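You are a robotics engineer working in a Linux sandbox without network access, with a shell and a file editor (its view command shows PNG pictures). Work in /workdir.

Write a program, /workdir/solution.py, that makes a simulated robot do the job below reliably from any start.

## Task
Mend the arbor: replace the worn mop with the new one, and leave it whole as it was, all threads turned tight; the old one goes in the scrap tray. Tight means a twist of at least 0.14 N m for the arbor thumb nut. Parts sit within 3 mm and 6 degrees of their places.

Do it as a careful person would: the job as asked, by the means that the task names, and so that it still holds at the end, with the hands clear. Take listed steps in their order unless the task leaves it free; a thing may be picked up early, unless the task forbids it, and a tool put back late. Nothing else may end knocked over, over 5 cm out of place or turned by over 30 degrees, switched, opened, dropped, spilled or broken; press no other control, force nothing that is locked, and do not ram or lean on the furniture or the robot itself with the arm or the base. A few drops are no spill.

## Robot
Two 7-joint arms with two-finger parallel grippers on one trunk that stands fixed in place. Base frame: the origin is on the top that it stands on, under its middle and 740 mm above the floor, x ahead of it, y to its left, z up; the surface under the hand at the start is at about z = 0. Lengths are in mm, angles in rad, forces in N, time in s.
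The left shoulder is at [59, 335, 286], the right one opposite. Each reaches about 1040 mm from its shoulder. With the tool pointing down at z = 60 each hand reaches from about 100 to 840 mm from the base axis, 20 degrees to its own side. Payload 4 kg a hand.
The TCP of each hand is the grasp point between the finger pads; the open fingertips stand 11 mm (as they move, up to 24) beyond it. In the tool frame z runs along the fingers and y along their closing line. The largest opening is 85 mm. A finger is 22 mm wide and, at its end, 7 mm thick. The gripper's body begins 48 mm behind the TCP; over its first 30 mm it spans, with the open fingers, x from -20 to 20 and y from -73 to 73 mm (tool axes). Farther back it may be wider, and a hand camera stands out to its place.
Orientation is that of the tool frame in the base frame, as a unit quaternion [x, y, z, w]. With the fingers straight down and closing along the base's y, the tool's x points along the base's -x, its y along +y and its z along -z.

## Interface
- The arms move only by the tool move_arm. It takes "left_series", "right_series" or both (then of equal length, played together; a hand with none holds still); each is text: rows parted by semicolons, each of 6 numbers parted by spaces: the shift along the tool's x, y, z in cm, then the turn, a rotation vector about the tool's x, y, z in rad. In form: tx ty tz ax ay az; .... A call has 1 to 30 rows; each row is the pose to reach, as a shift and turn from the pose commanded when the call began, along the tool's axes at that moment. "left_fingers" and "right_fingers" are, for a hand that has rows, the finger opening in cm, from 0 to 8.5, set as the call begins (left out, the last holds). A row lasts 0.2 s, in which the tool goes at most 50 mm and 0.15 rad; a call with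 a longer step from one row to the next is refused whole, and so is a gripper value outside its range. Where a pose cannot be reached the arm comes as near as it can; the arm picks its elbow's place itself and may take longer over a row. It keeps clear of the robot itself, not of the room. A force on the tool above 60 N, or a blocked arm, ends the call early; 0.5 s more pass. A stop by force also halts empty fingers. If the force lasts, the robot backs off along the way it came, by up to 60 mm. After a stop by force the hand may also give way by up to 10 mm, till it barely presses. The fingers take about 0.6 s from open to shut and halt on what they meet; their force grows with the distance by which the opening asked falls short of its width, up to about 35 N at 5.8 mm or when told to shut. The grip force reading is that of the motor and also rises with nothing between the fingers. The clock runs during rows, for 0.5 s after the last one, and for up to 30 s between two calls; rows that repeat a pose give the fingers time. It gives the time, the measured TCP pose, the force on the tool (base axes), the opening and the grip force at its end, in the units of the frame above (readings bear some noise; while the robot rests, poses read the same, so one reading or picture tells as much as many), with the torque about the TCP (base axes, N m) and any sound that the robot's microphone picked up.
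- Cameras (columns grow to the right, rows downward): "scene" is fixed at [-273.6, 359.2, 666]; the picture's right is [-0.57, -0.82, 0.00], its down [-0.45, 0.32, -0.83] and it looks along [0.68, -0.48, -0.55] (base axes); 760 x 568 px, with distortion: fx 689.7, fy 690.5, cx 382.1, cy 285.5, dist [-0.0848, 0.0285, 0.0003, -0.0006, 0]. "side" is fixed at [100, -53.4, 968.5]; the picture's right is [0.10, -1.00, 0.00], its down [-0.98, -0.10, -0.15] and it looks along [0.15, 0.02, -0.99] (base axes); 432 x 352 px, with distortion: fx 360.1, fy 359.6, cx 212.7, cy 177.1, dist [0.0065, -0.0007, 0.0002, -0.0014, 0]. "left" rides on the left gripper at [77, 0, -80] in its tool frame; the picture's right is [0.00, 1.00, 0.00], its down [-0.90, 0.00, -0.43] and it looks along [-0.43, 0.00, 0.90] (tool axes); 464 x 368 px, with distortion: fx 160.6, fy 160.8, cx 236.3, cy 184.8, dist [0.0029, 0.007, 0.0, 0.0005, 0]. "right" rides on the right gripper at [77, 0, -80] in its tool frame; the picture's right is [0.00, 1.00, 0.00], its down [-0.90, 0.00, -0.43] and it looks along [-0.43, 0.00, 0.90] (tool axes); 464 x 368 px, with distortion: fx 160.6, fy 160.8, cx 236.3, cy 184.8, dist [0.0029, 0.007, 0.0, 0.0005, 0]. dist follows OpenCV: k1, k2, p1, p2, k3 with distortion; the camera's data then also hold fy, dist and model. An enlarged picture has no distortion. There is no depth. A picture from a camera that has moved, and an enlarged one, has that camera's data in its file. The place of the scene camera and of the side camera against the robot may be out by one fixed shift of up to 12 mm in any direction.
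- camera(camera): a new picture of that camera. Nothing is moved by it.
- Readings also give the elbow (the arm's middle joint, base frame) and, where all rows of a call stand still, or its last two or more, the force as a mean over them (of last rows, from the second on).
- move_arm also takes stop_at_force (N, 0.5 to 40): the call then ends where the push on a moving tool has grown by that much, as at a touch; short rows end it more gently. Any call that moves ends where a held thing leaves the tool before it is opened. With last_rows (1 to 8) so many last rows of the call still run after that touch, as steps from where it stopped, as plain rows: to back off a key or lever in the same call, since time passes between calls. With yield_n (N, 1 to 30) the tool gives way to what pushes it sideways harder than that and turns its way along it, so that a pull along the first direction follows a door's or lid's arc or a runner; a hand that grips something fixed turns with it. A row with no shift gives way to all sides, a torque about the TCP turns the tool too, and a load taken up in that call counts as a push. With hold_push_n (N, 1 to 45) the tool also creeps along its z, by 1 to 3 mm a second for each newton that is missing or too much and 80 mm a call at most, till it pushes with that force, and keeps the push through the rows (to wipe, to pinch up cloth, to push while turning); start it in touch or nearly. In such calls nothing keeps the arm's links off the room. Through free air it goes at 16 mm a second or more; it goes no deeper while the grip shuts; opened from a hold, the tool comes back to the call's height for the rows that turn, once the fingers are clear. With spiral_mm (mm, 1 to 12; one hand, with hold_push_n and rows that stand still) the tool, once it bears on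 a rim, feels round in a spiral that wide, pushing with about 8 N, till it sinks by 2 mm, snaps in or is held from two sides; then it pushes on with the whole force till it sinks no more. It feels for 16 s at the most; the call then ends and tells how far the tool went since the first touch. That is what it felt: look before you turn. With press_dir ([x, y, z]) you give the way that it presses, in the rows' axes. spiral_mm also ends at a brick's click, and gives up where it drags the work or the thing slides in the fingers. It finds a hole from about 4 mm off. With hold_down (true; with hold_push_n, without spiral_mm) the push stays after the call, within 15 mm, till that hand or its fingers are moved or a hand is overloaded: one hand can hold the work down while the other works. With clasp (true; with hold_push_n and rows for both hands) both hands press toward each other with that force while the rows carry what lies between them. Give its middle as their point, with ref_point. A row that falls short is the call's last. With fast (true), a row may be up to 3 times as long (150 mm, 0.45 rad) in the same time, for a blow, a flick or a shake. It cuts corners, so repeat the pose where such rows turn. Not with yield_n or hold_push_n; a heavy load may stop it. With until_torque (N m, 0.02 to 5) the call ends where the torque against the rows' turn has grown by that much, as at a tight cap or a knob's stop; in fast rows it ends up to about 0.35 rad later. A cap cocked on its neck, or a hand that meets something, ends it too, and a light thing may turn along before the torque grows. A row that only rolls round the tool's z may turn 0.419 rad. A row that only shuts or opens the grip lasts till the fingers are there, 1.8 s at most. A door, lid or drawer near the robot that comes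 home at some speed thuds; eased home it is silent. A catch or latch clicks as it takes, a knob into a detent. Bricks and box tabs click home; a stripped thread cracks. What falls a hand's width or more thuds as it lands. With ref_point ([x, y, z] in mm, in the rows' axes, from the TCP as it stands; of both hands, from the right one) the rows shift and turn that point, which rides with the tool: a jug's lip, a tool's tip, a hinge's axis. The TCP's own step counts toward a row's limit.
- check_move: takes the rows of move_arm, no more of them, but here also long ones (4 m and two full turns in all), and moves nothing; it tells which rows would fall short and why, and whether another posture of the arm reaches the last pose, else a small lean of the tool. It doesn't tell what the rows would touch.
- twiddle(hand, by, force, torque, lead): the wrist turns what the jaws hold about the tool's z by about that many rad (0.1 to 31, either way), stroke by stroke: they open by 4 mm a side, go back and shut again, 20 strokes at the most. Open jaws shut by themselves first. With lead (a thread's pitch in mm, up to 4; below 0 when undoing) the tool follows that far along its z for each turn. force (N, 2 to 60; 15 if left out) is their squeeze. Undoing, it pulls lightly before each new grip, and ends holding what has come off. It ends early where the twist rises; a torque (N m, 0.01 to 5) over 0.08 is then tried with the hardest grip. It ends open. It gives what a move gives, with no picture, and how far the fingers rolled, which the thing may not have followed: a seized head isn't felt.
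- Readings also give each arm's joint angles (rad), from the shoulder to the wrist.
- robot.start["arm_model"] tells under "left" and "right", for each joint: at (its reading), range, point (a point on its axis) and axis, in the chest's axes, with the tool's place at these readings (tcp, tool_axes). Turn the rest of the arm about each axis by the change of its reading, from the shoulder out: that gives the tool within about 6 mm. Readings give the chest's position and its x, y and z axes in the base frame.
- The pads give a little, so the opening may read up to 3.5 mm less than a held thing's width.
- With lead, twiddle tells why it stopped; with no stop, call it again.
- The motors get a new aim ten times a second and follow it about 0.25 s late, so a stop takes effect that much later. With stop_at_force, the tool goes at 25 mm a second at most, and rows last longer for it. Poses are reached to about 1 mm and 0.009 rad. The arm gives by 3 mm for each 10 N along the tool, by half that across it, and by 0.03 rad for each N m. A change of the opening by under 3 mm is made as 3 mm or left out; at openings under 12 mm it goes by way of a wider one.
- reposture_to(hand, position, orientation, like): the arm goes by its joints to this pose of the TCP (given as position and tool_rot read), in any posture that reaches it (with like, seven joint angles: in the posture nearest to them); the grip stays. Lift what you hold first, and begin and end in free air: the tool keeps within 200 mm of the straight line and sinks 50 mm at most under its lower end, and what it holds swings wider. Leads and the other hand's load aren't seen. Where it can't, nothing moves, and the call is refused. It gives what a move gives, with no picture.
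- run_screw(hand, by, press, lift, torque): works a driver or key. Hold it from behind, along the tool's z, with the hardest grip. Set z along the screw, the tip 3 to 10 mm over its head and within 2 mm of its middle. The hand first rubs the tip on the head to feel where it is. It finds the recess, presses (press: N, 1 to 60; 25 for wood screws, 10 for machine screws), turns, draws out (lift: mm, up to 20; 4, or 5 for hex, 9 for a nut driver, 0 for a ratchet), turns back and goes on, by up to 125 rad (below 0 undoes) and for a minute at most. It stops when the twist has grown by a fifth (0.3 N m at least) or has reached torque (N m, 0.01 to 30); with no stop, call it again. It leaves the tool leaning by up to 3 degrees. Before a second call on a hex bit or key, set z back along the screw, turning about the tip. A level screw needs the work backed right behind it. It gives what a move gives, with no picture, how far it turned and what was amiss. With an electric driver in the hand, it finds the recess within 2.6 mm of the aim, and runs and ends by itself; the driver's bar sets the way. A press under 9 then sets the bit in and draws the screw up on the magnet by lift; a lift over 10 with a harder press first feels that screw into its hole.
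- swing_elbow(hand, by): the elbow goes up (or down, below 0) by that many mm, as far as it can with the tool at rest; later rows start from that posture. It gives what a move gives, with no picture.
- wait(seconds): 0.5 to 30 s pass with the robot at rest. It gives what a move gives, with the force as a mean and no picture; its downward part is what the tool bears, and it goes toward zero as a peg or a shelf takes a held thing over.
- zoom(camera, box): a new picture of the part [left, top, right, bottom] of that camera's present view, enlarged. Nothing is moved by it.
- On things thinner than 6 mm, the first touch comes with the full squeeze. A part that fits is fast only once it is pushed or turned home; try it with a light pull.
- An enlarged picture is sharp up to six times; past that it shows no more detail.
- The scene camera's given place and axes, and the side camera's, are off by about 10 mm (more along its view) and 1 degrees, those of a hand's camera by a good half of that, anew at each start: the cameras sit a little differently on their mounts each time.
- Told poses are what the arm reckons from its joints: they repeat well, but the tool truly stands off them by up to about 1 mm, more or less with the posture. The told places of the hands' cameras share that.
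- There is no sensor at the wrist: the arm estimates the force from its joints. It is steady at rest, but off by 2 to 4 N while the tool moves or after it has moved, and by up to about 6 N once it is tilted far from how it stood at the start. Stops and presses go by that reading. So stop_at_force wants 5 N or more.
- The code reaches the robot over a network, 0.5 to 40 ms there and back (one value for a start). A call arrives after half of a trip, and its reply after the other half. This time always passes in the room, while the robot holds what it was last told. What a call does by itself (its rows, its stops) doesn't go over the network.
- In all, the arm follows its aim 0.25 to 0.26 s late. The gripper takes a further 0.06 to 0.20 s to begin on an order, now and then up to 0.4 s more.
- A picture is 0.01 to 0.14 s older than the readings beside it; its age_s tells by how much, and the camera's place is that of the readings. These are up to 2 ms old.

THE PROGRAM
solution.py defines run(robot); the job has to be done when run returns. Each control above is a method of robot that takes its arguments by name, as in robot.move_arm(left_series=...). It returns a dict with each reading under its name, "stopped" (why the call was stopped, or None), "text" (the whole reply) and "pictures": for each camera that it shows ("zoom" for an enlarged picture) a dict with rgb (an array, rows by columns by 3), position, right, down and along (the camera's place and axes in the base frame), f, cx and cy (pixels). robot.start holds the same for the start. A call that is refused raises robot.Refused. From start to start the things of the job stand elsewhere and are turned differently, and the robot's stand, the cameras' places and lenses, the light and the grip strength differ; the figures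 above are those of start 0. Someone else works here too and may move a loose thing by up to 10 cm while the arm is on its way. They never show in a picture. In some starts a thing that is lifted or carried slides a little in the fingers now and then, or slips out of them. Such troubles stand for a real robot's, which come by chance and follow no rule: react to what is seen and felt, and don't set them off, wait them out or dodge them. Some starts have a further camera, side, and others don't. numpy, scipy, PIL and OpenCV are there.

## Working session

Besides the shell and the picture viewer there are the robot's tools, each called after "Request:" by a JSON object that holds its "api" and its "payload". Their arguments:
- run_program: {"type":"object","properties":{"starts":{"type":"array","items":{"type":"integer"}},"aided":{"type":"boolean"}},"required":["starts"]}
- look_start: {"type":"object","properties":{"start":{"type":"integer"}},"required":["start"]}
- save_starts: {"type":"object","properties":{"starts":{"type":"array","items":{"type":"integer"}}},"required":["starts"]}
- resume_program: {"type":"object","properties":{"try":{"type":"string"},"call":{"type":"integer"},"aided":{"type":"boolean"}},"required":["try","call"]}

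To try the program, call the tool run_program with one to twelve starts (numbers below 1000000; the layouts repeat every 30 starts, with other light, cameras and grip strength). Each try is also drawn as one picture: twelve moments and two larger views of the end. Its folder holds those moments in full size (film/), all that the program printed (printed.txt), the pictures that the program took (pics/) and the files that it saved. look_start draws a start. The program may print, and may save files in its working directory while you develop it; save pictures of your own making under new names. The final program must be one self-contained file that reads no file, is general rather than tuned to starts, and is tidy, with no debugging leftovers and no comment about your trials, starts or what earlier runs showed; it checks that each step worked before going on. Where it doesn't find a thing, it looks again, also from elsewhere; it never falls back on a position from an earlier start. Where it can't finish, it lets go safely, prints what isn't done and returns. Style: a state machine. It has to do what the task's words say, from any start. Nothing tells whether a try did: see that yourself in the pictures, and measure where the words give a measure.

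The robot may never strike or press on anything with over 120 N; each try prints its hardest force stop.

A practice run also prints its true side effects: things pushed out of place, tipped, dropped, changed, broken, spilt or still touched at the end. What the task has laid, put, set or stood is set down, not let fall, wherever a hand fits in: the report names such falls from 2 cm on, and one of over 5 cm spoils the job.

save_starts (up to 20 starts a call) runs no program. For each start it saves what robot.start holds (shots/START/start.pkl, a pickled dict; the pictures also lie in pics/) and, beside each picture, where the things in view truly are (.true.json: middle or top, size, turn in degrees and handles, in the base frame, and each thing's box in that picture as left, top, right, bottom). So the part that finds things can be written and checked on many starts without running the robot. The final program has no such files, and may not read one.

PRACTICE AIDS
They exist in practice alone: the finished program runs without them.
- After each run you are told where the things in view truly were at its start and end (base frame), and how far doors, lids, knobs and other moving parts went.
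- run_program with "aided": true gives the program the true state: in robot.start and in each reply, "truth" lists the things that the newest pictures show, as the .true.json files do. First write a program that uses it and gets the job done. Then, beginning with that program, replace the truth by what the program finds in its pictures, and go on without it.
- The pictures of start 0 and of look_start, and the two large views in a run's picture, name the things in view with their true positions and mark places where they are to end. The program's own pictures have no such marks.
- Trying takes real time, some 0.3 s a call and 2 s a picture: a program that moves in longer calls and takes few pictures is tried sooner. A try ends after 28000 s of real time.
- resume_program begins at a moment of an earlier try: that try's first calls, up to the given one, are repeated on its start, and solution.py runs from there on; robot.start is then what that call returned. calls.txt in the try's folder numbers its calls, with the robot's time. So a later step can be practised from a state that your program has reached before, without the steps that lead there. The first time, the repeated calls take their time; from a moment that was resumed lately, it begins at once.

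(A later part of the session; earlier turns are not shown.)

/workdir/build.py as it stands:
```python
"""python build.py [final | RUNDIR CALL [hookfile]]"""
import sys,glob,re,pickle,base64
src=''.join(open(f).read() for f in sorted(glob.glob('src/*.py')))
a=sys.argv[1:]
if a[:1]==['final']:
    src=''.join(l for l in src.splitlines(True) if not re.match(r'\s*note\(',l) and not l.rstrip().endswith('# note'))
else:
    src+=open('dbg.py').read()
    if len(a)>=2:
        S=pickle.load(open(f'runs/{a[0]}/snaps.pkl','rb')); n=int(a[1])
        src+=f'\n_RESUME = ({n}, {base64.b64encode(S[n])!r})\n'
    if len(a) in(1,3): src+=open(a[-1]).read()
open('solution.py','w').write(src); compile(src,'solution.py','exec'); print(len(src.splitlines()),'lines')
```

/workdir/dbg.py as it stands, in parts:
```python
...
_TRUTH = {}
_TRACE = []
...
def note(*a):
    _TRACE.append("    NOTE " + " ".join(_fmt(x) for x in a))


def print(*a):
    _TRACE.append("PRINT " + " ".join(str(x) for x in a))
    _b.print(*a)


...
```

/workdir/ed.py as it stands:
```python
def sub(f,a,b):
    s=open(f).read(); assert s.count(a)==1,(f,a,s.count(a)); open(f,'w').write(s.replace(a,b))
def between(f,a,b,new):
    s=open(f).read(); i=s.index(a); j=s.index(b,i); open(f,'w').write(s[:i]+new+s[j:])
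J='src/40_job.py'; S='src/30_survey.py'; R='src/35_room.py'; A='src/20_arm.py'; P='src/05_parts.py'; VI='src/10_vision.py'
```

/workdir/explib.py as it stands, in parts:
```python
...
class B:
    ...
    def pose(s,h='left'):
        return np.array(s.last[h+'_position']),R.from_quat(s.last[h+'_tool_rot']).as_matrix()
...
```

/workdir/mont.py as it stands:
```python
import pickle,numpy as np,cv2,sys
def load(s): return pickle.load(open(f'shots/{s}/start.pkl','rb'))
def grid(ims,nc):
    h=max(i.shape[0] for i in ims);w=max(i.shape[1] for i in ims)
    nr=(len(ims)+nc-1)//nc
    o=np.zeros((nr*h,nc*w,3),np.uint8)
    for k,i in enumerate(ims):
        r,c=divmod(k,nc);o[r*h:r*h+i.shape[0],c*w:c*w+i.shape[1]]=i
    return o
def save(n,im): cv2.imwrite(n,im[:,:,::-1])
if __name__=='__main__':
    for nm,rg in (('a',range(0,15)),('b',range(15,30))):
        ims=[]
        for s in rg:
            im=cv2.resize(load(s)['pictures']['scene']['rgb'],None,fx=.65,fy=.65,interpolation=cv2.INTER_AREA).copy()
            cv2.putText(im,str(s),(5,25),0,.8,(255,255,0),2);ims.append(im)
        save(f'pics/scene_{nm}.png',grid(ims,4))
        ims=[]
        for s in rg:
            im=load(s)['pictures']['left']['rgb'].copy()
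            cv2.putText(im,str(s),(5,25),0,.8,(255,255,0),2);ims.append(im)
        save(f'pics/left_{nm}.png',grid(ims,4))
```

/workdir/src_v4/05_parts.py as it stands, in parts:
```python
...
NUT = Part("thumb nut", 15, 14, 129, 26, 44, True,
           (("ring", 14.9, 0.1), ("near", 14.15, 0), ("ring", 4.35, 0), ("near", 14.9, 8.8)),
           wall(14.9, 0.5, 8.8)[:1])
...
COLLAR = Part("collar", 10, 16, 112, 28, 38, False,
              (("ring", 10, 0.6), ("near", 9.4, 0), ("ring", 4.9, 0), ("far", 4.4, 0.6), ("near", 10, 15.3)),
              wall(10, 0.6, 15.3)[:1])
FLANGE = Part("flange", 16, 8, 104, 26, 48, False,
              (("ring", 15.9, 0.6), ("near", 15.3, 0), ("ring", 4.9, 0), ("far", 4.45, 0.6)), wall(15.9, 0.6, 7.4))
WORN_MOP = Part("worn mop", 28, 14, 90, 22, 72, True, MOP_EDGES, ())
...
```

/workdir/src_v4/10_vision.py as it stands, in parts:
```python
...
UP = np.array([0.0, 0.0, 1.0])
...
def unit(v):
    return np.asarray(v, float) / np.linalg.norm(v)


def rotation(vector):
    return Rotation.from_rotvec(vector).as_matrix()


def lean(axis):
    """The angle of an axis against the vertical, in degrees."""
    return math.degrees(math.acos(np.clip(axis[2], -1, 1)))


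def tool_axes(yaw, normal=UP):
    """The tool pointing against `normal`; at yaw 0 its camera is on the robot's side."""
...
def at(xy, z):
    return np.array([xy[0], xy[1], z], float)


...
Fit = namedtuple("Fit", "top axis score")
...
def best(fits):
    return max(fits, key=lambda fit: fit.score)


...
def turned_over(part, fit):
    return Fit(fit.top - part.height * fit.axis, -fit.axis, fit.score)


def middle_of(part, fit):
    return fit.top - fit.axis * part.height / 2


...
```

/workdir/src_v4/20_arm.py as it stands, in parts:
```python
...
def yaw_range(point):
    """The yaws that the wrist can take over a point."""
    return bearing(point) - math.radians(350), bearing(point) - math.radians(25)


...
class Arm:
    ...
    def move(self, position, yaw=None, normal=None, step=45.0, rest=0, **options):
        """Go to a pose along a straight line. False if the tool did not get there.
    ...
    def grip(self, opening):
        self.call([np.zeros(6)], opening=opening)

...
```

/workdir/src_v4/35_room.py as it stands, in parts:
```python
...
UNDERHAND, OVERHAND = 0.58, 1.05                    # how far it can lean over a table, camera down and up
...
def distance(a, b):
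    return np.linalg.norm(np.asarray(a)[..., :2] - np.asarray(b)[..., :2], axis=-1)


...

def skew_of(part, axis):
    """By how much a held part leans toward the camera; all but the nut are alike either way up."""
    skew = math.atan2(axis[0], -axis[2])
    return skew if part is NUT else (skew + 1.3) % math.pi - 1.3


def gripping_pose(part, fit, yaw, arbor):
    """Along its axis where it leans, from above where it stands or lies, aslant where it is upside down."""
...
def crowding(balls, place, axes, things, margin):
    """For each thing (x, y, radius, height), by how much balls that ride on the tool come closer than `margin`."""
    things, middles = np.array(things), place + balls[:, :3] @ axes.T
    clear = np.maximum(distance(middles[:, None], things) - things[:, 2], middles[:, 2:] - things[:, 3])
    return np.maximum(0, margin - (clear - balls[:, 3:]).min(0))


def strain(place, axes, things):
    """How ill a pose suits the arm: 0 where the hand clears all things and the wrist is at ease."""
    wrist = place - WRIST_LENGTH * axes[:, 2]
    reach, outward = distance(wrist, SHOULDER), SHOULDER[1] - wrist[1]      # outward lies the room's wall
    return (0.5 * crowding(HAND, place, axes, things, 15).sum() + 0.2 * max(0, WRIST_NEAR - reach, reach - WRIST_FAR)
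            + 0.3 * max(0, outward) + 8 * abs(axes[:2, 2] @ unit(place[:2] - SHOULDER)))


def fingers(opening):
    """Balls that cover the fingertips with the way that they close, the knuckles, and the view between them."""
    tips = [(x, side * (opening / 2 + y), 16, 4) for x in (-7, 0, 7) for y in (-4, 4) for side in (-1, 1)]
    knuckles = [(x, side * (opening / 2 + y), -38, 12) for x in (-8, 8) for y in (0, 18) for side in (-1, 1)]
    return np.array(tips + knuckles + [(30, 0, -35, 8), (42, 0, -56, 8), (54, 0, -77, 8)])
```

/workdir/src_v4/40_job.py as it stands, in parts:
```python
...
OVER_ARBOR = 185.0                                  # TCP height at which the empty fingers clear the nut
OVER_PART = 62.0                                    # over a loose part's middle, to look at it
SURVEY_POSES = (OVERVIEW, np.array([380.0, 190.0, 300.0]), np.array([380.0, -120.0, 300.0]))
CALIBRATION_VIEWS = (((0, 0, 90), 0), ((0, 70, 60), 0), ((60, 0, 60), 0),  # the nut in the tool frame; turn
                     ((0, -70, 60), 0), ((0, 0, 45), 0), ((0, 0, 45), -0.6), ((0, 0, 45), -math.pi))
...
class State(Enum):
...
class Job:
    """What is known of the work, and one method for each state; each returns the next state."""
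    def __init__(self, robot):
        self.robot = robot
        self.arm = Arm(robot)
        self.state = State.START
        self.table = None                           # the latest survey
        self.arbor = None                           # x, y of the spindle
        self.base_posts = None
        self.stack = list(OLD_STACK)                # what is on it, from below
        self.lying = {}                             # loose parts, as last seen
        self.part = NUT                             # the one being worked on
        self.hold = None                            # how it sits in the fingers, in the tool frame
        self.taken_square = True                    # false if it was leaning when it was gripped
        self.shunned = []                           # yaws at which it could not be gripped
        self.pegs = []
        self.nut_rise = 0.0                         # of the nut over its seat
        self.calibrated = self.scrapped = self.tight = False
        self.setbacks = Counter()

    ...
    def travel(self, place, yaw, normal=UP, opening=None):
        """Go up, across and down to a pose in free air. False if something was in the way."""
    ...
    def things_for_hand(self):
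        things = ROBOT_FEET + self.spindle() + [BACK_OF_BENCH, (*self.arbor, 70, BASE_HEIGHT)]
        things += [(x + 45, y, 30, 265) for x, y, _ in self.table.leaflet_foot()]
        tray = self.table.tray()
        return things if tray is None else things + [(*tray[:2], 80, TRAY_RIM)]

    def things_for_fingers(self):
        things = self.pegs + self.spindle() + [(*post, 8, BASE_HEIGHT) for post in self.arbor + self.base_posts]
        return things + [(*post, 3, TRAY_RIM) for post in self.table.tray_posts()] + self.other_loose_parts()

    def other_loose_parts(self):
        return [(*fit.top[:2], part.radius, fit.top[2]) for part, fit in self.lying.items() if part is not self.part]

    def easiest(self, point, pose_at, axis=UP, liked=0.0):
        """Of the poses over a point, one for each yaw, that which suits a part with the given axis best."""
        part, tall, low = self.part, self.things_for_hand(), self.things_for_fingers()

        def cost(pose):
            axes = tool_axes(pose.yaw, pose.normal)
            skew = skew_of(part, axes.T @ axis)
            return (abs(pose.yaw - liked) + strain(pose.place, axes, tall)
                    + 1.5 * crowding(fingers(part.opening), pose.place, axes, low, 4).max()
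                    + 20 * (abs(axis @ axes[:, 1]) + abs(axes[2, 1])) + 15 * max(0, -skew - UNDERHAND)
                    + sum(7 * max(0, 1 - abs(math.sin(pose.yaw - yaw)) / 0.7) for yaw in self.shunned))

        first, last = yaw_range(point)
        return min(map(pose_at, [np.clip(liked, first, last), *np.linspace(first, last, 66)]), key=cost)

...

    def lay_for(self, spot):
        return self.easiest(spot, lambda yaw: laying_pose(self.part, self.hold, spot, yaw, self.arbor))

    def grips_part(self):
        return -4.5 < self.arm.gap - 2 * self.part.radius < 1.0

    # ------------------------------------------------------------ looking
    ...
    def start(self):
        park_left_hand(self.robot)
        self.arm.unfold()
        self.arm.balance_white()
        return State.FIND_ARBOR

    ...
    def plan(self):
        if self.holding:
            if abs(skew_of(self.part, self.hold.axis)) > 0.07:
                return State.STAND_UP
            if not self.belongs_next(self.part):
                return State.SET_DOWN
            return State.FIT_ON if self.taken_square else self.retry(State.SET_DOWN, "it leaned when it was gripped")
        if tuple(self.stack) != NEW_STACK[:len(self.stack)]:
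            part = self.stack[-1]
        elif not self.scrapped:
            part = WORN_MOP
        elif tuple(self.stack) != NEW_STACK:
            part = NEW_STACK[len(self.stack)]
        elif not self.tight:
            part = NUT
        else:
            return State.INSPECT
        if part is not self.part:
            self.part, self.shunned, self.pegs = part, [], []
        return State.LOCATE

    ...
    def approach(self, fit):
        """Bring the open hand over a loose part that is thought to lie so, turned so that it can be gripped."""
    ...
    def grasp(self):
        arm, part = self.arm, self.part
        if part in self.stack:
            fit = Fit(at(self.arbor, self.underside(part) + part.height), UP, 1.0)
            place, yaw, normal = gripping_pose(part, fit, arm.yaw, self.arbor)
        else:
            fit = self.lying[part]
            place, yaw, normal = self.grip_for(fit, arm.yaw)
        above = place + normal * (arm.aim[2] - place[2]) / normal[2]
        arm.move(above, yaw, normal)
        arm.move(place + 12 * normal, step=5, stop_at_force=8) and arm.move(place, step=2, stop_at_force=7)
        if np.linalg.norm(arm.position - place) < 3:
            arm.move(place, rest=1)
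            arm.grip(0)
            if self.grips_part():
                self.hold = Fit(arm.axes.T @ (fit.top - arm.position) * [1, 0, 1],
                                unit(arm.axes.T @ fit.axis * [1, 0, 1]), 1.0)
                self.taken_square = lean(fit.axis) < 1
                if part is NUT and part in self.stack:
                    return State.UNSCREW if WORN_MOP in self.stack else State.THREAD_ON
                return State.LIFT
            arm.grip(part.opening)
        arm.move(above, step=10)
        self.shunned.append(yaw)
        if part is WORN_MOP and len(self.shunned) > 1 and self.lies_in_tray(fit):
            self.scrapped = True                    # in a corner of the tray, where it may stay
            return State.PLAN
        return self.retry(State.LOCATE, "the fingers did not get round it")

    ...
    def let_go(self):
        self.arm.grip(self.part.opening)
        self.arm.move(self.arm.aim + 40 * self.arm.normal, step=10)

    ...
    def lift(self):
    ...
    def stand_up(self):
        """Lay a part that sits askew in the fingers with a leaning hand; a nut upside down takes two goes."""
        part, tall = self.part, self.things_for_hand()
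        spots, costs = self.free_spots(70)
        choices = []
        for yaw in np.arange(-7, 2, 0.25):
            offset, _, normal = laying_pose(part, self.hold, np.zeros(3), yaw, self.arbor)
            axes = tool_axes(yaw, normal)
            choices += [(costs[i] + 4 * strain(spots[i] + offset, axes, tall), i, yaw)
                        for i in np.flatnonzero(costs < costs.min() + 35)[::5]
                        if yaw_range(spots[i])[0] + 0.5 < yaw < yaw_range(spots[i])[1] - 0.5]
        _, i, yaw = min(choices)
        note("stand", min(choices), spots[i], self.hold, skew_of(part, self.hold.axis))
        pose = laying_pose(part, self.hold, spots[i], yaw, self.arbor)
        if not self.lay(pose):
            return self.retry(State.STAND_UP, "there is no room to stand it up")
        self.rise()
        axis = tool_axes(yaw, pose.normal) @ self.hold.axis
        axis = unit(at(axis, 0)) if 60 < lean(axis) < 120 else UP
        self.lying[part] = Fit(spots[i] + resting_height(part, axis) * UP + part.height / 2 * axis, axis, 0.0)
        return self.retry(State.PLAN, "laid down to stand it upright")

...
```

```bash
cd /workdir && python - <<'E'
from ed import *
sub(R,'''def skew_of(part, axis):
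    """By how much a held part leans toward the camera; all but the nut are alike either way up."""
    skew = math.atan2(axis[0], -axis[2])
''','''def by_faces(axis):
    """Whether the fingers close along a part's axis, which is given in the tool frame."""
    return abs(axis[1]) > 0.8


def skew_of(part, axis):
    """By how much a held part leans toward the camera; all but the nut are alike either way up."""
    skew = 0.0 if by_faces(axis) else math.atan2(axis[0], -axis[2])
''')
between(J,'    def easiest(','    def lay_for(','''    def easiest(self, point, pose_at, axis=UP, liked=0.0, makeshift=False):
        """Of the poses over a point, one for each yaw, that which suits a part with the given axis best.

        Where the fingers lack room, a `makeshift` grip may be off the part's middle, or by its faces.
        """
        part, tall, low = self.part, self.things_for_hand(), self.things_for_fingers()

        def rated(pose, shift):
            axes = tool_axes(pose.yaw, pose.normal)
            place, held = pose.place + shift * axes[:, 0], axes.T @ axis
            misfit = math.hypot(held[0], held[2]) + (0.3 if makeshift else 5) if by_faces(held) else abs(held[1])
            cost = (abs(pose.yaw - liked) + 0.6 * abs(shift) + strain(place, axes, tall)
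                    + 1.5 * crowding(fingers(part.opening), place, axes, low, 4).max()
                    + 20 * (misfit + abs(axes[2, 1])) + 15 * max(0, -skew_of(part, held) - UNDERHAND)
                    + sum(7 * max(0, 1 - abs(math.sin(pose.yaw - yaw)) / 0.7) for yaw in self.shunned))
            return cost, pose._replace(place=place)

        first, last = yaw_range(point)
        poses = map(pose_at, [np.clip(liked, first, last), *np.linspace(first, last, 66)])
        shifts = (0, -OFF_MIDDLE, OFF_MIDDLE) if makeshift else (0,)
        return min((rated(pose, shift) for pose in poses for shift in shifts), key=lambda entry: entry[0])[1]

    def grip_for(self, fit, liked, makeshift=False):
        return self.easiest(fit.top, lambda yaw: gripping_pose(self.part, fit, yaw, self.arbor),
                            fit.axis, liked, makeshift)

''')
sub(J,'''    def grips_part(self):
        return -4.5 < self.arm.gap - 2 * self.part.radius < 1.0
''','''    def grips_part(self, faces=False):
        return -4.5 < self.arm.gap - (self.part.height if faces else 2 * self.part.radius) < 1.0
''')
sub(J,'''OVER_PART = 62.0                                    # over a loose part's middle, to look at it
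''','''OVER_PART = 62.0                                    # over a loose part's middle, to look at it
OFF_MIDDLE = 8.0                                    # by how much a grip may be shifted along the pads
''')
sub(J,"# false if it was leaning when it was gripped","# false if it was gripped leaning or off its middle")
sub(J,'''            if abs(skew_of(self.part, self.hold.axis)) > 0.07:
                return State.STAND_UP
            if not''','''            if abs(skew_of(self.part, self.hold.axis)) > 0.07 or by_faces(self.hold.axis):
                return State.STAND_UP
            if not''')
sub(J,'"it leaned when it was gripped"','"it was not gripped squarely"')
between(J,'            place, yaw, normal = self.grip_for(fit, arm.yaw)\n','        self.shunned.append(yaw)','''            place, yaw, normal = self.grip_for(fit, arm.yaw, makeshift=True)
        go = arm.move if abs(yaw - arm.yaw) < 0.4 else self.travel
        go(place + normal * (arm.aim[2] - place[2]) / normal[2], yaw, normal)
        arm.move(place + 12 * normal, step=5, stop_at_force=8) and arm.move(place, step=2, stop_at_force=7)
        if np.linalg.norm(arm.position - place) < 3:
            arm.move(place, rest=1)
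            arm.grip(0)
            middle, axis = arm.axes.T @ (middle_of(part, fit) - arm.position) * [1, 0, 1], arm.axes.T @ fit.axis
            note("grip", middle, axis, arm.gap)
            if self.grips_part(by_faces(axis)):
                axis = unit(axis * ([0, 1, 0] if by_faces(axis) else [1, 0, 1]))
                self.hold, self.shunned = Fit(middle + axis * part.height / 2, axis, 1.0), []
                self.taken_square = lean(fit.axis) < 1 and abs(middle[0]) < OFF_MIDDLE / 2
                if part is NUT and part in self.stack:
                    return State.UNSCREW if WORN_MOP in self.stack else State.THREAD_ON
                return State.LIFT
        self.let_go()
''')
sub(J,'''        """Lay a part that sits askew in the fingers with a leaning hand; a nut upside down takes two goes."""
''','''        """Lay a part that sits askew in the fingers in the open, with a leaning hand.

        A nut that is upside down takes two goes, and so does a part that is held by its faces.
        """
''')
E
cat > hook_wall.py <<'E'

def _hook(job):
    global skew_of
    rng = np.random.default_rng(int(abs(job.robot.start["right_position"][0] * 1000 + job.robot.start["pictures"]["right"]["rgb"].sum())))
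    cls = job.__class__
    todo = {NUT: ["side", "face"], COLLAR: ["side", "face", "stand", "side"], FLANGE: ["side", "face"]}
    for v in todo.values(): rng.shuffle(v)
    todo[NUT].pop(); todo[FLANGE].pop(); todo[COLLAR].pop()
    test = dict(on=None)
    plain_set, plain_plan, plain_skew = cls.set_down, cls.plan, skew_of

    def walls():
        out = []
        for name, (a, b) in (("scrap tray", (65, 60)), ("polishing arbor", (55, 55))):
            t = _TRUTH[name]; M = rotation(UP * math.radians(t["yaw"])); c = at(t["centre"], 0)
            for n, half, span in ((M[:, 0], a, b), (-M[:, 0], a, b), (M[:, 1], b, a), (-M[:, 1], b, a)):
                out.append((name, c + n * half, n, span))
        return out

    def inside(name, p, margin):
        t = _TRUTH.get(name)
        if not t: return False
        q = rotation(UP * math.radians(t["yaw"])).T @ (at(p, 0) - at(t["centre"], 0))
        return abs(q[0]) < t["size"][0] / 2 + margin and abs(q[1]) < t["size"][1] / 2 + margin

    def wrap(yaw, p):
        lo, hi = yaw_range(p)
        y = lo + (yaw - lo) % math.tau
        return y if y <= hi else None

    def setup(self, case):
        global skew_of
        arm, part = self.arm, self.part
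        if not self.approach(self.lying.pop(part)): return False
        if case != "stand":
            skew_of = lambda part, axis: plain_skew(NUT, axis)
            self.lying[part] = turned_over(part, self.lying[part])
            ok = Job.grasp(self) is State.LIFT
            if ok:
                Job.lift(self); Job.stand_up(self)
            skew_of = plain_skew
            if not ok or not self.approach(self.lying.pop(part)): return False
        fit = self.lying.pop(part)
        if (case == "stand") != (lean(fit.axis) < 20): return False
        mid = middle_of(part, fit)
        reach = part.height / 2 if case == "face" else part.radius
        shift = max(0, 13 - reach)
        options = []
        for _ in range(300):
            name, p, n, span = walls()[rng.integers(8)]
            spot = p + np.cross(UP, n) * rng.uniform(-0.9, 0.9) * span + n * (reach + 0.7)
            if any(inside(o, spot, 42) for o in ("scrap tray", "polishing arbor", "mop peg board", "duster") if o != name): continue
            if spot[0] > 440 or distance(spot, [0, 0]) < 170 or any(distance(spot, o) < 55 for o in self.other_loose_parts()): continue
            for sign in (1, -1):
                yaw = wrap(math.atan2(-sign * n[1], -sign * n[0]), spot)
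                if yaw is not None and strain(spot + 30 * UP + n * shift, tool_axes(yaw), self.things_for_hand()) < 1:
                    options.append((name, spot, n, sign, yaw))
            if options: break
        if not options: return False
        name, spot, n, sign, end_yaw = options[0]
        base = math.atan2(fit.axis[1], fit.axis[0]) + (math.pi / 2 if case == "side" else 0) if case != "stand" else arm.yaw
        yaw = min((y for y in (wrap(base, mid), wrap(base + math.pi, mid)) if y is not None), key=lambda y: strain(mid + 19 * UP, tool_axes(y), self.things_for_hand()))
        place = mid + 19 * UP + sign * shift * tool_axes(yaw)[:, 0]
        self.travel(place + 40 * UP, yaw)
        arm.move(place, step=3, stop_at_force=8); arm.move(place, rest=1); arm.grip(0)
        gap = arm.gap
        if gap < 3: self.let_go(); return False
        goal = at(spot + n * shift, place[2])
        self.travel(goal + 30 * UP + 4 * n, end_yaw)
        arm.move(goal + 4 * n + 2 * UP, step=3, stop_at_force=8); arm.move(goal + 2 * UP, step=1); arm.move(goal - 3 * UP, step=1, stop_at_force=5)
        arm.grip(gap + 10); arm.move(arm.aim + 50 * UP, step=8)
        test["on"] = (case, name)
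        _TRACE.append(f"PRINT SETUP {part.name} {case} at {name} {spot}")
        return True

    def set_down(self):
        state = plain_set(self)
        part = self.part
        while state is State.PLAN and todo.get(part) and part in self.lying and not test["on"]:
            try:
                ok = setup(self, todo[part].pop())
            except Dropped:
                ok = False
            if not ok:
                _TRACE.append(f"PRINT SETUP failed {part.name}"); test["on"] = ("failed setup", "")
            self.setbacks.clear(); self.shunned = []; self.lying.pop(part, None); test["n"] = self.robot.n
            return State.SEARCH
        return state

    def plan(self):
        state = plain_plan(self) if self.holding or not test["on"] else State.LOCATE
        if test["on"] and self.holding and state in (State.SET_DOWN, State.FIT_ON) and self.taken_square:
            print("RECOVERED", self.part.name, *test["on"], "in", self.robot.n - test["n"], "calls"); test["on"] = None
        if not test["on"] and not self.holding and self.part is WORN_MOP: return State.DONE
        return state
    cls.set_down, cls.plan = set_down, plan
SETBACKS = 4
E
python build.py hook_wall.py
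```

```text
1696 lines
```

Request:
{"api": "run_program", "payload": {"starts": [1,2,3,4], "aided": true}}

```text
start 1: the program ran to its end; ended at 2110 s after 1161 calls; force stops 0; side effects: none; picture: runs/052_start1/film.png
truly, at the start (base frame, mm): polishing arbor middle [329.0, 33.0, 70.0], turned -110.0 degrees; felt wheel middle [329.0, 33.0, 72.0], turned -110.0 degrees; new mop middle [348.0, 184.0, 7.0], turned 29.0 degrees; arbor flange middle [329.0, 33.0, 108.0], turned -110.0 degrees; arbor collar middle [329.0, 33.0, 120.0], turned -110.0 degrees; arbor thumb nut middle [329.0, 33.0, 136.0], turned -110.0 degrees; worn mop middle [329.0, 33.0, 97.0], turned -110.0 degrees; scrap top [264.0, -138.0, 4.0], turned -103.0 degrees; arbor leaflet middle [546.0, -17.0, 133.0], turned -96.0 degrees; scrap tray middle [264.0, -138.0, 14.0], turned -103.0 degrees; mop peg board middle [235.0, 274.0, 10.0], turned -86.0 degrees
truly, at the end (base frame, mm): 
thumb nut: laid down to stand it upright
thumb nut: laid down to stand it upright
thumb nut: laid down to stand it upright
RECOVERED thumb nut side scrap tray in 62 calls
collar: laid down to stand it upright
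collar: not in sight
collar: not where it was
collar: not in sight
collar: the fingers did not get round it
collar: the fingers did not get round it
collar: laid down to stand it upright
collar: laid down to stand it upright
RECOVERED collar side scrap tray in 677 calls
collar: laid down to stand it upright
RECOVERED collar failed setup  in 23 calls
collar: the fingers did not get round it
RECOVERED collar stand scrap tray in 66 calls
flange: it slipped out onto the spindle
flange: it slipped out

start 2: the program ran to its end; ended at 2178 s after 1040 calls; force stops 0; side effects: none; picture: runs/052_start2/film.png
truly, at the start (base frame, mm): polishing arbor middle [199.0, -67.0, 70.0], turned -73.0 degrees; felt wheel middle [199.0, -67.0, 72.0], turned -73.0 degrees; new mop middle [349.0, 147.0, 16.0], turned 134.0 degrees; arbor flange middle [199.0, -67.0, 108.0], turned -73.0 degrees; arbor collar middle [199.0, -67.0, 120.0], turned -73.0 degrees; arbor thumb nut middle [199.0, -67.0, 136.0], turned -73.0 degrees; worn mop middle [199.0, -67.0, 97.0], turned -73.0 degrees; scrap top [316.0, -221.0, 4.0], turned -89.0 degrees; scrap tray middle [316.0, -221.0, 14.0], turned -89.0 degrees; arbor leaflet middle [598.0, -41.0, 133.0], turned -86.0 degrees; mop peg board middle [266.0, 163.0, 10.0], turned -89.0 degrees; stamping block middle [650.0, -570.0, 15.0], turned -82.0 degrees
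truly, at the end (base frame, mm): polishing arbor middle [199.0, -67.0, 70.0], turned -73.0 degrees; felt wheel middle [199.0, -67.0, 72.0], turned -73.0 degrees; new mop middle [349.0, 147.0, 16.0], turned 134.0 degrees; arbor flange middle [199.0, -67.0, 108.0], turned -73.0 degrees; arbor collar middle [199.0, -67.0, 120.0], turned -73.0 degrees; arbor thumb nut middle [360.0, -300.0, 15.0], turned 91.0 degrees; worn mop middle [199.0, -67.0, 97.0], turned -73.0 degrees; scrap top [316.0, -221.0, 4.0], turned -89.0 degrees; mop peg board middle [266.0, 163.0, 10.0], turned -89.0 degrees; duster middle [318.0, 449.0, 22.0], its own corners [[354.0, 473.0, 1.0], [297.0, 532.0, 1.0], [339.0, 539.0, 29.0], [269.0, 369.0, 1.0]], 19% lying open; arbor leaflet middle [598.0, -41.0, 133.0], turned -86.0 degrees; scrap tray middle [316.0, -221.0, 14.0], turned -89.0 degrees
thumb nut: laid down to stand it upright
thumb nut: not in sight
thumb nut: not in sight
thumb nut: not in sight
thumb nut: not in sight
thumb nut: not in sight
Not done: the new mop is not on the arbor; the thumb nut is not on the arbor; the worn mop is not in the scrap tray; the thumb nut has not been turned tight.

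start 3: the program ran to its end; ended at 2458 s after 1351 calls; force stops 0; side effects: none; picture: runs/052_start3/film.png
truly, at the start (base frame, mm): polishing arbor middle [178.0, 76.0, 70.0], turned -104.0 degrees; felt wheel middle [178.0, 76.0, 72.0], turned -104.0 degrees; new mop middle [248.0, 250.0, 17.0], turned 50.0 degrees; arbor flange middle [178.0, 76.0, 108.0], turned -104.0 degrees; arbor collar middle [178.0, 76.0, 120.0], turned -104.0 degrees; arbor thumb nut middle [178.0, 76.0, 136.0], turned -104.0 degrees; worn mop middle [178.0, 76.0, 97.0], turned -104.0 degrees; scrap top [261.0, -92.0, 4.0], turned -82.0 degrees; arbor leaflet middle [533.0, 51.0, 133.0], turned -88.0 degrees; scrap tray middle [261.0, -92.0, 14.0], turned -82.0 degrees; mop peg board middle [240.0, 310.0, 10.0], turned -90.0 degrees
truly, at the end (base frame, mm): polishing arbor middle [178.0, 76.0, 70.0], turned -104.0 degrees; arbor flange middle [178.0, 76.0, 62.0], turned -104.0 degrees; felt wheel middle [178.0, 76.0, 72.0], turned -104.0 degrees; new mop middle [248.0, 250.0, 17.0], turned 50.0 degrees; arbor flange middle [178.0, 76.0, 108.0], turned -104.0 degrees; arbor collar middle [285.0, -162.0, 9.0], turned 10.0 degrees; arbor thumb nut middle [287.0, 35.0, 7.0], turned -10.0 degrees; worn mop middle [178.0, 76.0, 97.0], turned -104.0 degrees; scrap top [258.0, -92.0, 4.0], turned -80.0 degrees; duster middle [268.0, 599.0, 22.0], its own corners [[304.0, 623.0, 1.0], [247.0, 682.0, 1.0], [289.0, 689.0, 29.0], [219.0, 519.0, 1.0]], 18% lying open; arbor leaflet middle [533.0, 51.0, 133.0], turned -88.0 degrees; scrap tray middle [258.0, -92.0, 14.0], turned -80.0 degrees; mop peg board middle [240.0, 310.0, 10.0], turned -90.0 degrees
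thumb nut: laid down to stand it upright
thumb nut: the fingers did not get round it
thumb nut: the fingers did not get round it
thumb nut: laid down to stand it upright
RECOVERED thumb nut face scrap tray in 79 calls
collar: the fingers did not get round it
RECOVERED collar stand scrap tray in 51 calls
collar: laid down to stand it upright
collar: not in sight
collar: not in sight
collar: not in sight
collar: not in sight
collar: not in sight
Not done: the new mop is not on the arbor; the collar is not on the arbor; the thumb nut is not on the arbor; the worn mop is not in the scrap tray; the thumb nut has not been turned tight.

start 4: the program ran to its end; ended at 575 s after 270 calls; force stops 0; side effects: none; picture: runs/052_start4/film.png
truly, at the start (base frame, mm): polishing arbor middle [220.0, 61.0, 70.0], turned -91.0 degrees; felt wheel middle [220.0, 61.0, 72.0], turned -91.0 degrees; new mop middle [298.0, 247.0, 17.0], turned 78.0 degrees; arbor flange middle [220.0, 61.0, 108.0], turned -91.0 degrees; arbor collar middle [220.0, 61.0, 120.0], turned -91.0 degrees; arbor thumb nut middle [220.0, 61.0, 136.0], turned -91.0 degrees; worn mop middle [220.0, 61.0, 97.0], turned -91.0 degrees; scrap top [267.0, -143.0, 4.0], turned -99.0 degrees; arbor leaflet middle [533.0, 63.0, 133.0], turned -101.0 degrees; scrap tray middle [267.0, -143.0, 14.0], turned -99.0 degrees; copper wire spool middle [625.0, 675.0, 24.0], turned 90.0 degrees; duster middle [268.0, 600.0, 23.0], its own corners [[304.0, 623.0, 1.0], [247.0, 682.0, 1.0], [290.0, 688.0, 28.0], [219.0, 519.0, 1.0]], 18% lying open; mop peg board middle [240.0, 310.0, 10.0], turned -90.0 degrees; brass wire spool middle [610.0, 760.0, 24.0], turned 90.0 degrees
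truly, at the end (base frame, mm): polishing arbor middle [220.0, 61.0, 70.0], turned -91.0 degrees; felt wheel middle [220.0, 61.0, 72.0], turned -91.0 degrees; new mop middle [298.0, 247.0, 17.0], turned 78.0 degrees; arbor flange middle [220.0, 61.0, 108.0], turned -91.0 degrees; arbor collar middle [220.0, 61.0, 120.0], turned -91.0 degrees; arbor thumb nut middle [355.0, 24.0, 15.0], turned -57.0 degrees; worn mop middle [220.0, 61.0, 97.0], turned -91.0 degrees; scrap top [267.0, -143.0, 4.0], turned -99.0 degrees; duster middle [268.0, 600.0, 23.0], its own corners [[304.0, 623.0, 1.0], [247.0, 682.0, 1.0], [290.0, 688.0, 28.0], [219.0, 519.0, 1.0]], 18% lying open; arbor leaflet middle [533.0, 63.0, 133.0], turned -101.0 degrees; scrap tray middle [267.0, -143.0, 14.0], turned -99.0 degrees; mop peg board middle [240.0, 310.0, 10.0], turned -90.0 degrees
thumb nut: laid down to stand it upright
thumb nut: laid down to stand it upright
thumb nut: laid down to stand it upright
thumb nut: laid down to stand it upright
thumb nut: laid down to stand it upright
thumb nut: laid down to stand it upright
Not done: the new mop is not on the arbor; the thumb nut is not on the arbor; the worn mop is not in the scrap tray; the thumb nut has not been turned tight.
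```

```bash
cd /workdir && cp final_v4.py solution.py && for s in 1 2 3 4; do echo "== $s"; grep -E "^(PRINT|CRASH|MOVED)" runs/052_start$s/trace.txt | cut -c1-170 | head -40; done
```

```text
== 1
PRINT thumb nut: laid down to stand it upright
PRINT SETUP thumb nut side at scrap tray [ 337.87 -154.54    0.  ]
PRINT thumb nut: laid down to stand it upright
PRINT thumb nut: laid down to stand it upright
PRINT RECOVERED thumb nut side scrap tray in 62 calls
PRINT collar: laid down to stand it upright
PRINT SETUP collar side at scrap tray [ 331.48 -160.02    0.  ]
PRINT collar: not in sight
PRINT collar: not where it was
PRINT collar: not in sight
PRINT collar: the fingers did not get round it
PRINT collar: the fingers did not get round it
PRINT collar: laid down to stand it upright
PRINT collar: laid down to stand it upright
PRINT RECOVERED collar side scrap tray in 677 calls
MOVED arbor collar [366.0, -362.0, 17.0] -> [368.0, -386.0, 8.0] tilt 180
PRINT collar: laid down to stand it upright
PRINT SETUP failed collar
PRINT RECOVERED collar failed setup  in 23 calls
PRINT SETUP collar stand at scrap tray [ 326.73 -190.22    0.  ]
MOVED scrap tray [266.0, -139.0, 14.0] -103.0 -> [271.0, -136.0, 14.0] -106.0
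PRINT collar: the fingers did not get round it
PRINT RECOVERED collar stand scrap tray in 66 calls
PRINT flange: it slipped out onto the spindle
PRINT flange: it slipped out
== 2
PRINT thumb nut: laid down to stand it upright
PRINT SETUP thumb nut side at scrap tray [ 359.91 -300.95    0.  ]
PRINT thumb nut: not in sight
PRINT thumb nut: not in sight
PRINT thumb nut: not in sight
PRINT thumb nut: not in sight
PRINT thumb nut: not in sight
PRINT Not done: the new mop is not on the arbor; the thumb nut is not on the arbor; the worn mop is not in the scrap tray; the thumb nut has not been turned tight.
== 3
PRINT thumb nut: laid down to stand it upright
PRINT SETUP thumb nut face at scrap tray [189.94 -72.8    0.  ]
PRINT thumb nut: the fingers did not get round it
PRINT thumb nut: the fingers did not get round it
PRINT thumb nut: laid down to stand it upright
PRINT RECOVERED thumb nut face scrap tray in 79 calls
PRINT SETUP collar stand at scrap tray [ 318.81 -158.15    0.  ]
PRINT collar: the fingers did not get round it
PRINT RECOVERED collar stand scrap tray in 51 calls
PRINT collar: laid down to stand it upright
PRINT SETUP collar face at scrap tray [ 285.38 -162.01    0.  ]
PRINT collar: not in sight
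PRINT collar: not in sight
PRINT collar: not in sight
PRINT collar: not in sight
PRINT collar: not in sight
PRINT Not done: the new mop is not on the arbor; the collar is not on the arbor; the thumb nut is not on the arbor; the worn mop is not in the scrap tray; the thumb nut h
== 4
PRINT thumb nut: laid down to stand it upright
PRINT SETUP thumb nut side at scrap tray [ 194.4  -117.47    0.  ]
PRINT thumb nut: laid down to stand it upright
PRINT thumb nut: laid down to stand it upright
PRINT thumb nut: laid down to stand it upright
PRINT thumb nut: laid down to stand it upright
PRINT thumb nut: laid down to stand it upright
PRINT Not done: the new mop is not on the arbor; the thumb nut is not on the arbor; the worn mop is not in the scrap tray; the thumb nut has not been turned tight.
```

```bash
cd /workdir && cat showlog.py sl.py | head -60; grep -nE "^STATE|PRINT" runs/052_start4/trace.txt | cut -c1-120 | tail -40
```

```text
import pickle,sys,cv2,numpy as np
from mont import grid,save
L=pickle.load(open(sys.argv[1]+'/log.pkl','rb'))
idx=eval(sys.argv[2]) if len(sys.argv)>2 else range(len(L))
W=int(sys.argv[3]) if len(sys.argv)>3 else 464
ims=[]
for i in idx:
    if i>=len(L): break
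    im=L[i]['pic']['rgb']; im=cv2.resize(im,(W,int(W*im.shape[0]/im.shape[1])),interpolation=cv2.INTER_AREA).copy()
    cv2.putText(im,f"{i} {L[i]['tag']}",(5,20),0,.6,(255,255,0),2); ims.append(im)
save('pics/log.png',grid(ims,max(1,1900//W)))
"""python sl.py RUN 'indices' [W] : pictures of a run's log"""
import pickle,sys,cv2,numpy as np
from mont import grid,save
L=pickle.load(open('runs/'+sys.argv[1]+'/log.pkl','rb'))
idx=eval(sys.argv[2]); W=int(sys.argv[3]) if len(sys.argv)>3 else 380
ims=[]
for i in idx:
    im=cv2.imdecode(L[i]['pic']['rgb'],1); im=cv2.resize(im,(W,int(W*0.79)),interpolation=cv2.INTER_AREA).copy()
    cv2.putText(im,f"{i} #{L[i]['n']} {L[i]['state'][0]}",(5,20),0,.6,(255,255,0),2); ims.append(im)
save('pics/log.png',grid(ims,max(1,1540//W)))
1:STATE START thumb nut after 0
10:STATE FIND_ARBOR thumb nut after 7
18:STATE CALIBRATE thumb nut after 13
44:STATE LOCATE thumb nut after 37
51:STATE GRASP thumb nut after 40
58:STATE UNSCREW thumb nut after 45
107:STATE LIFT thumb nut after 93
110:STATE SET_DOWN thumb nut after 95
148:PRINT thumb nut: laid down to stand it upright
182:PRINT SETUP thumb nut side at scrap tray [ 194.4  -117.47    0.  ]
183:STATE SEARCH thumb nut after 151
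207:STATE LOCATE thumb nut after 163
213:STATE GRASP thumb nut after 165
223:STATE LIFT thumb nut after 173
227:STATE STAND_UP thumb nut after 175
236:PRINT thumb nut: laid down to stand it upright
237:STATE LOCATE thumb nut after 183
245:STATE GRASP thumb nut after 187
255:STATE LIFT thumb nut after 195
259:STATE STAND_UP thumb nut after 197
267:PRINT thumb nut: laid down to stand it upright
268:STATE LOCATE thumb nut after 204
276:STATE GRASP thumb nut after 208
286:STATE LIFT thumb nut after 216
290:STATE STAND_UP thumb nut after 218
299:PRINT thumb nut: laid down to stand it upright
300:STATE LOCATE thumb nut after 226
308:STATE GRASP thumb nut after 230
318:STATE LIFT thumb nut after 238
322:STATE STAND_UP thumb nut after 240
330:PRINT thumb nut: laid down to stand it upright
331:STATE LOCATE thumb nut after 247
339:STATE GRASP thumb nut after 251
349:STATE LIFT thumb nut after 259
353:STATE STAND_UP thumb nut after 261
361:PRINT thumb nut: laid down to stand it upright
362:STATE GIVE_UP thumb nut after 268
365:PRINT Not done: the new mop is not on the arbor; the thumb nut is not on the arbor; the worn mop is not in the scrap
```

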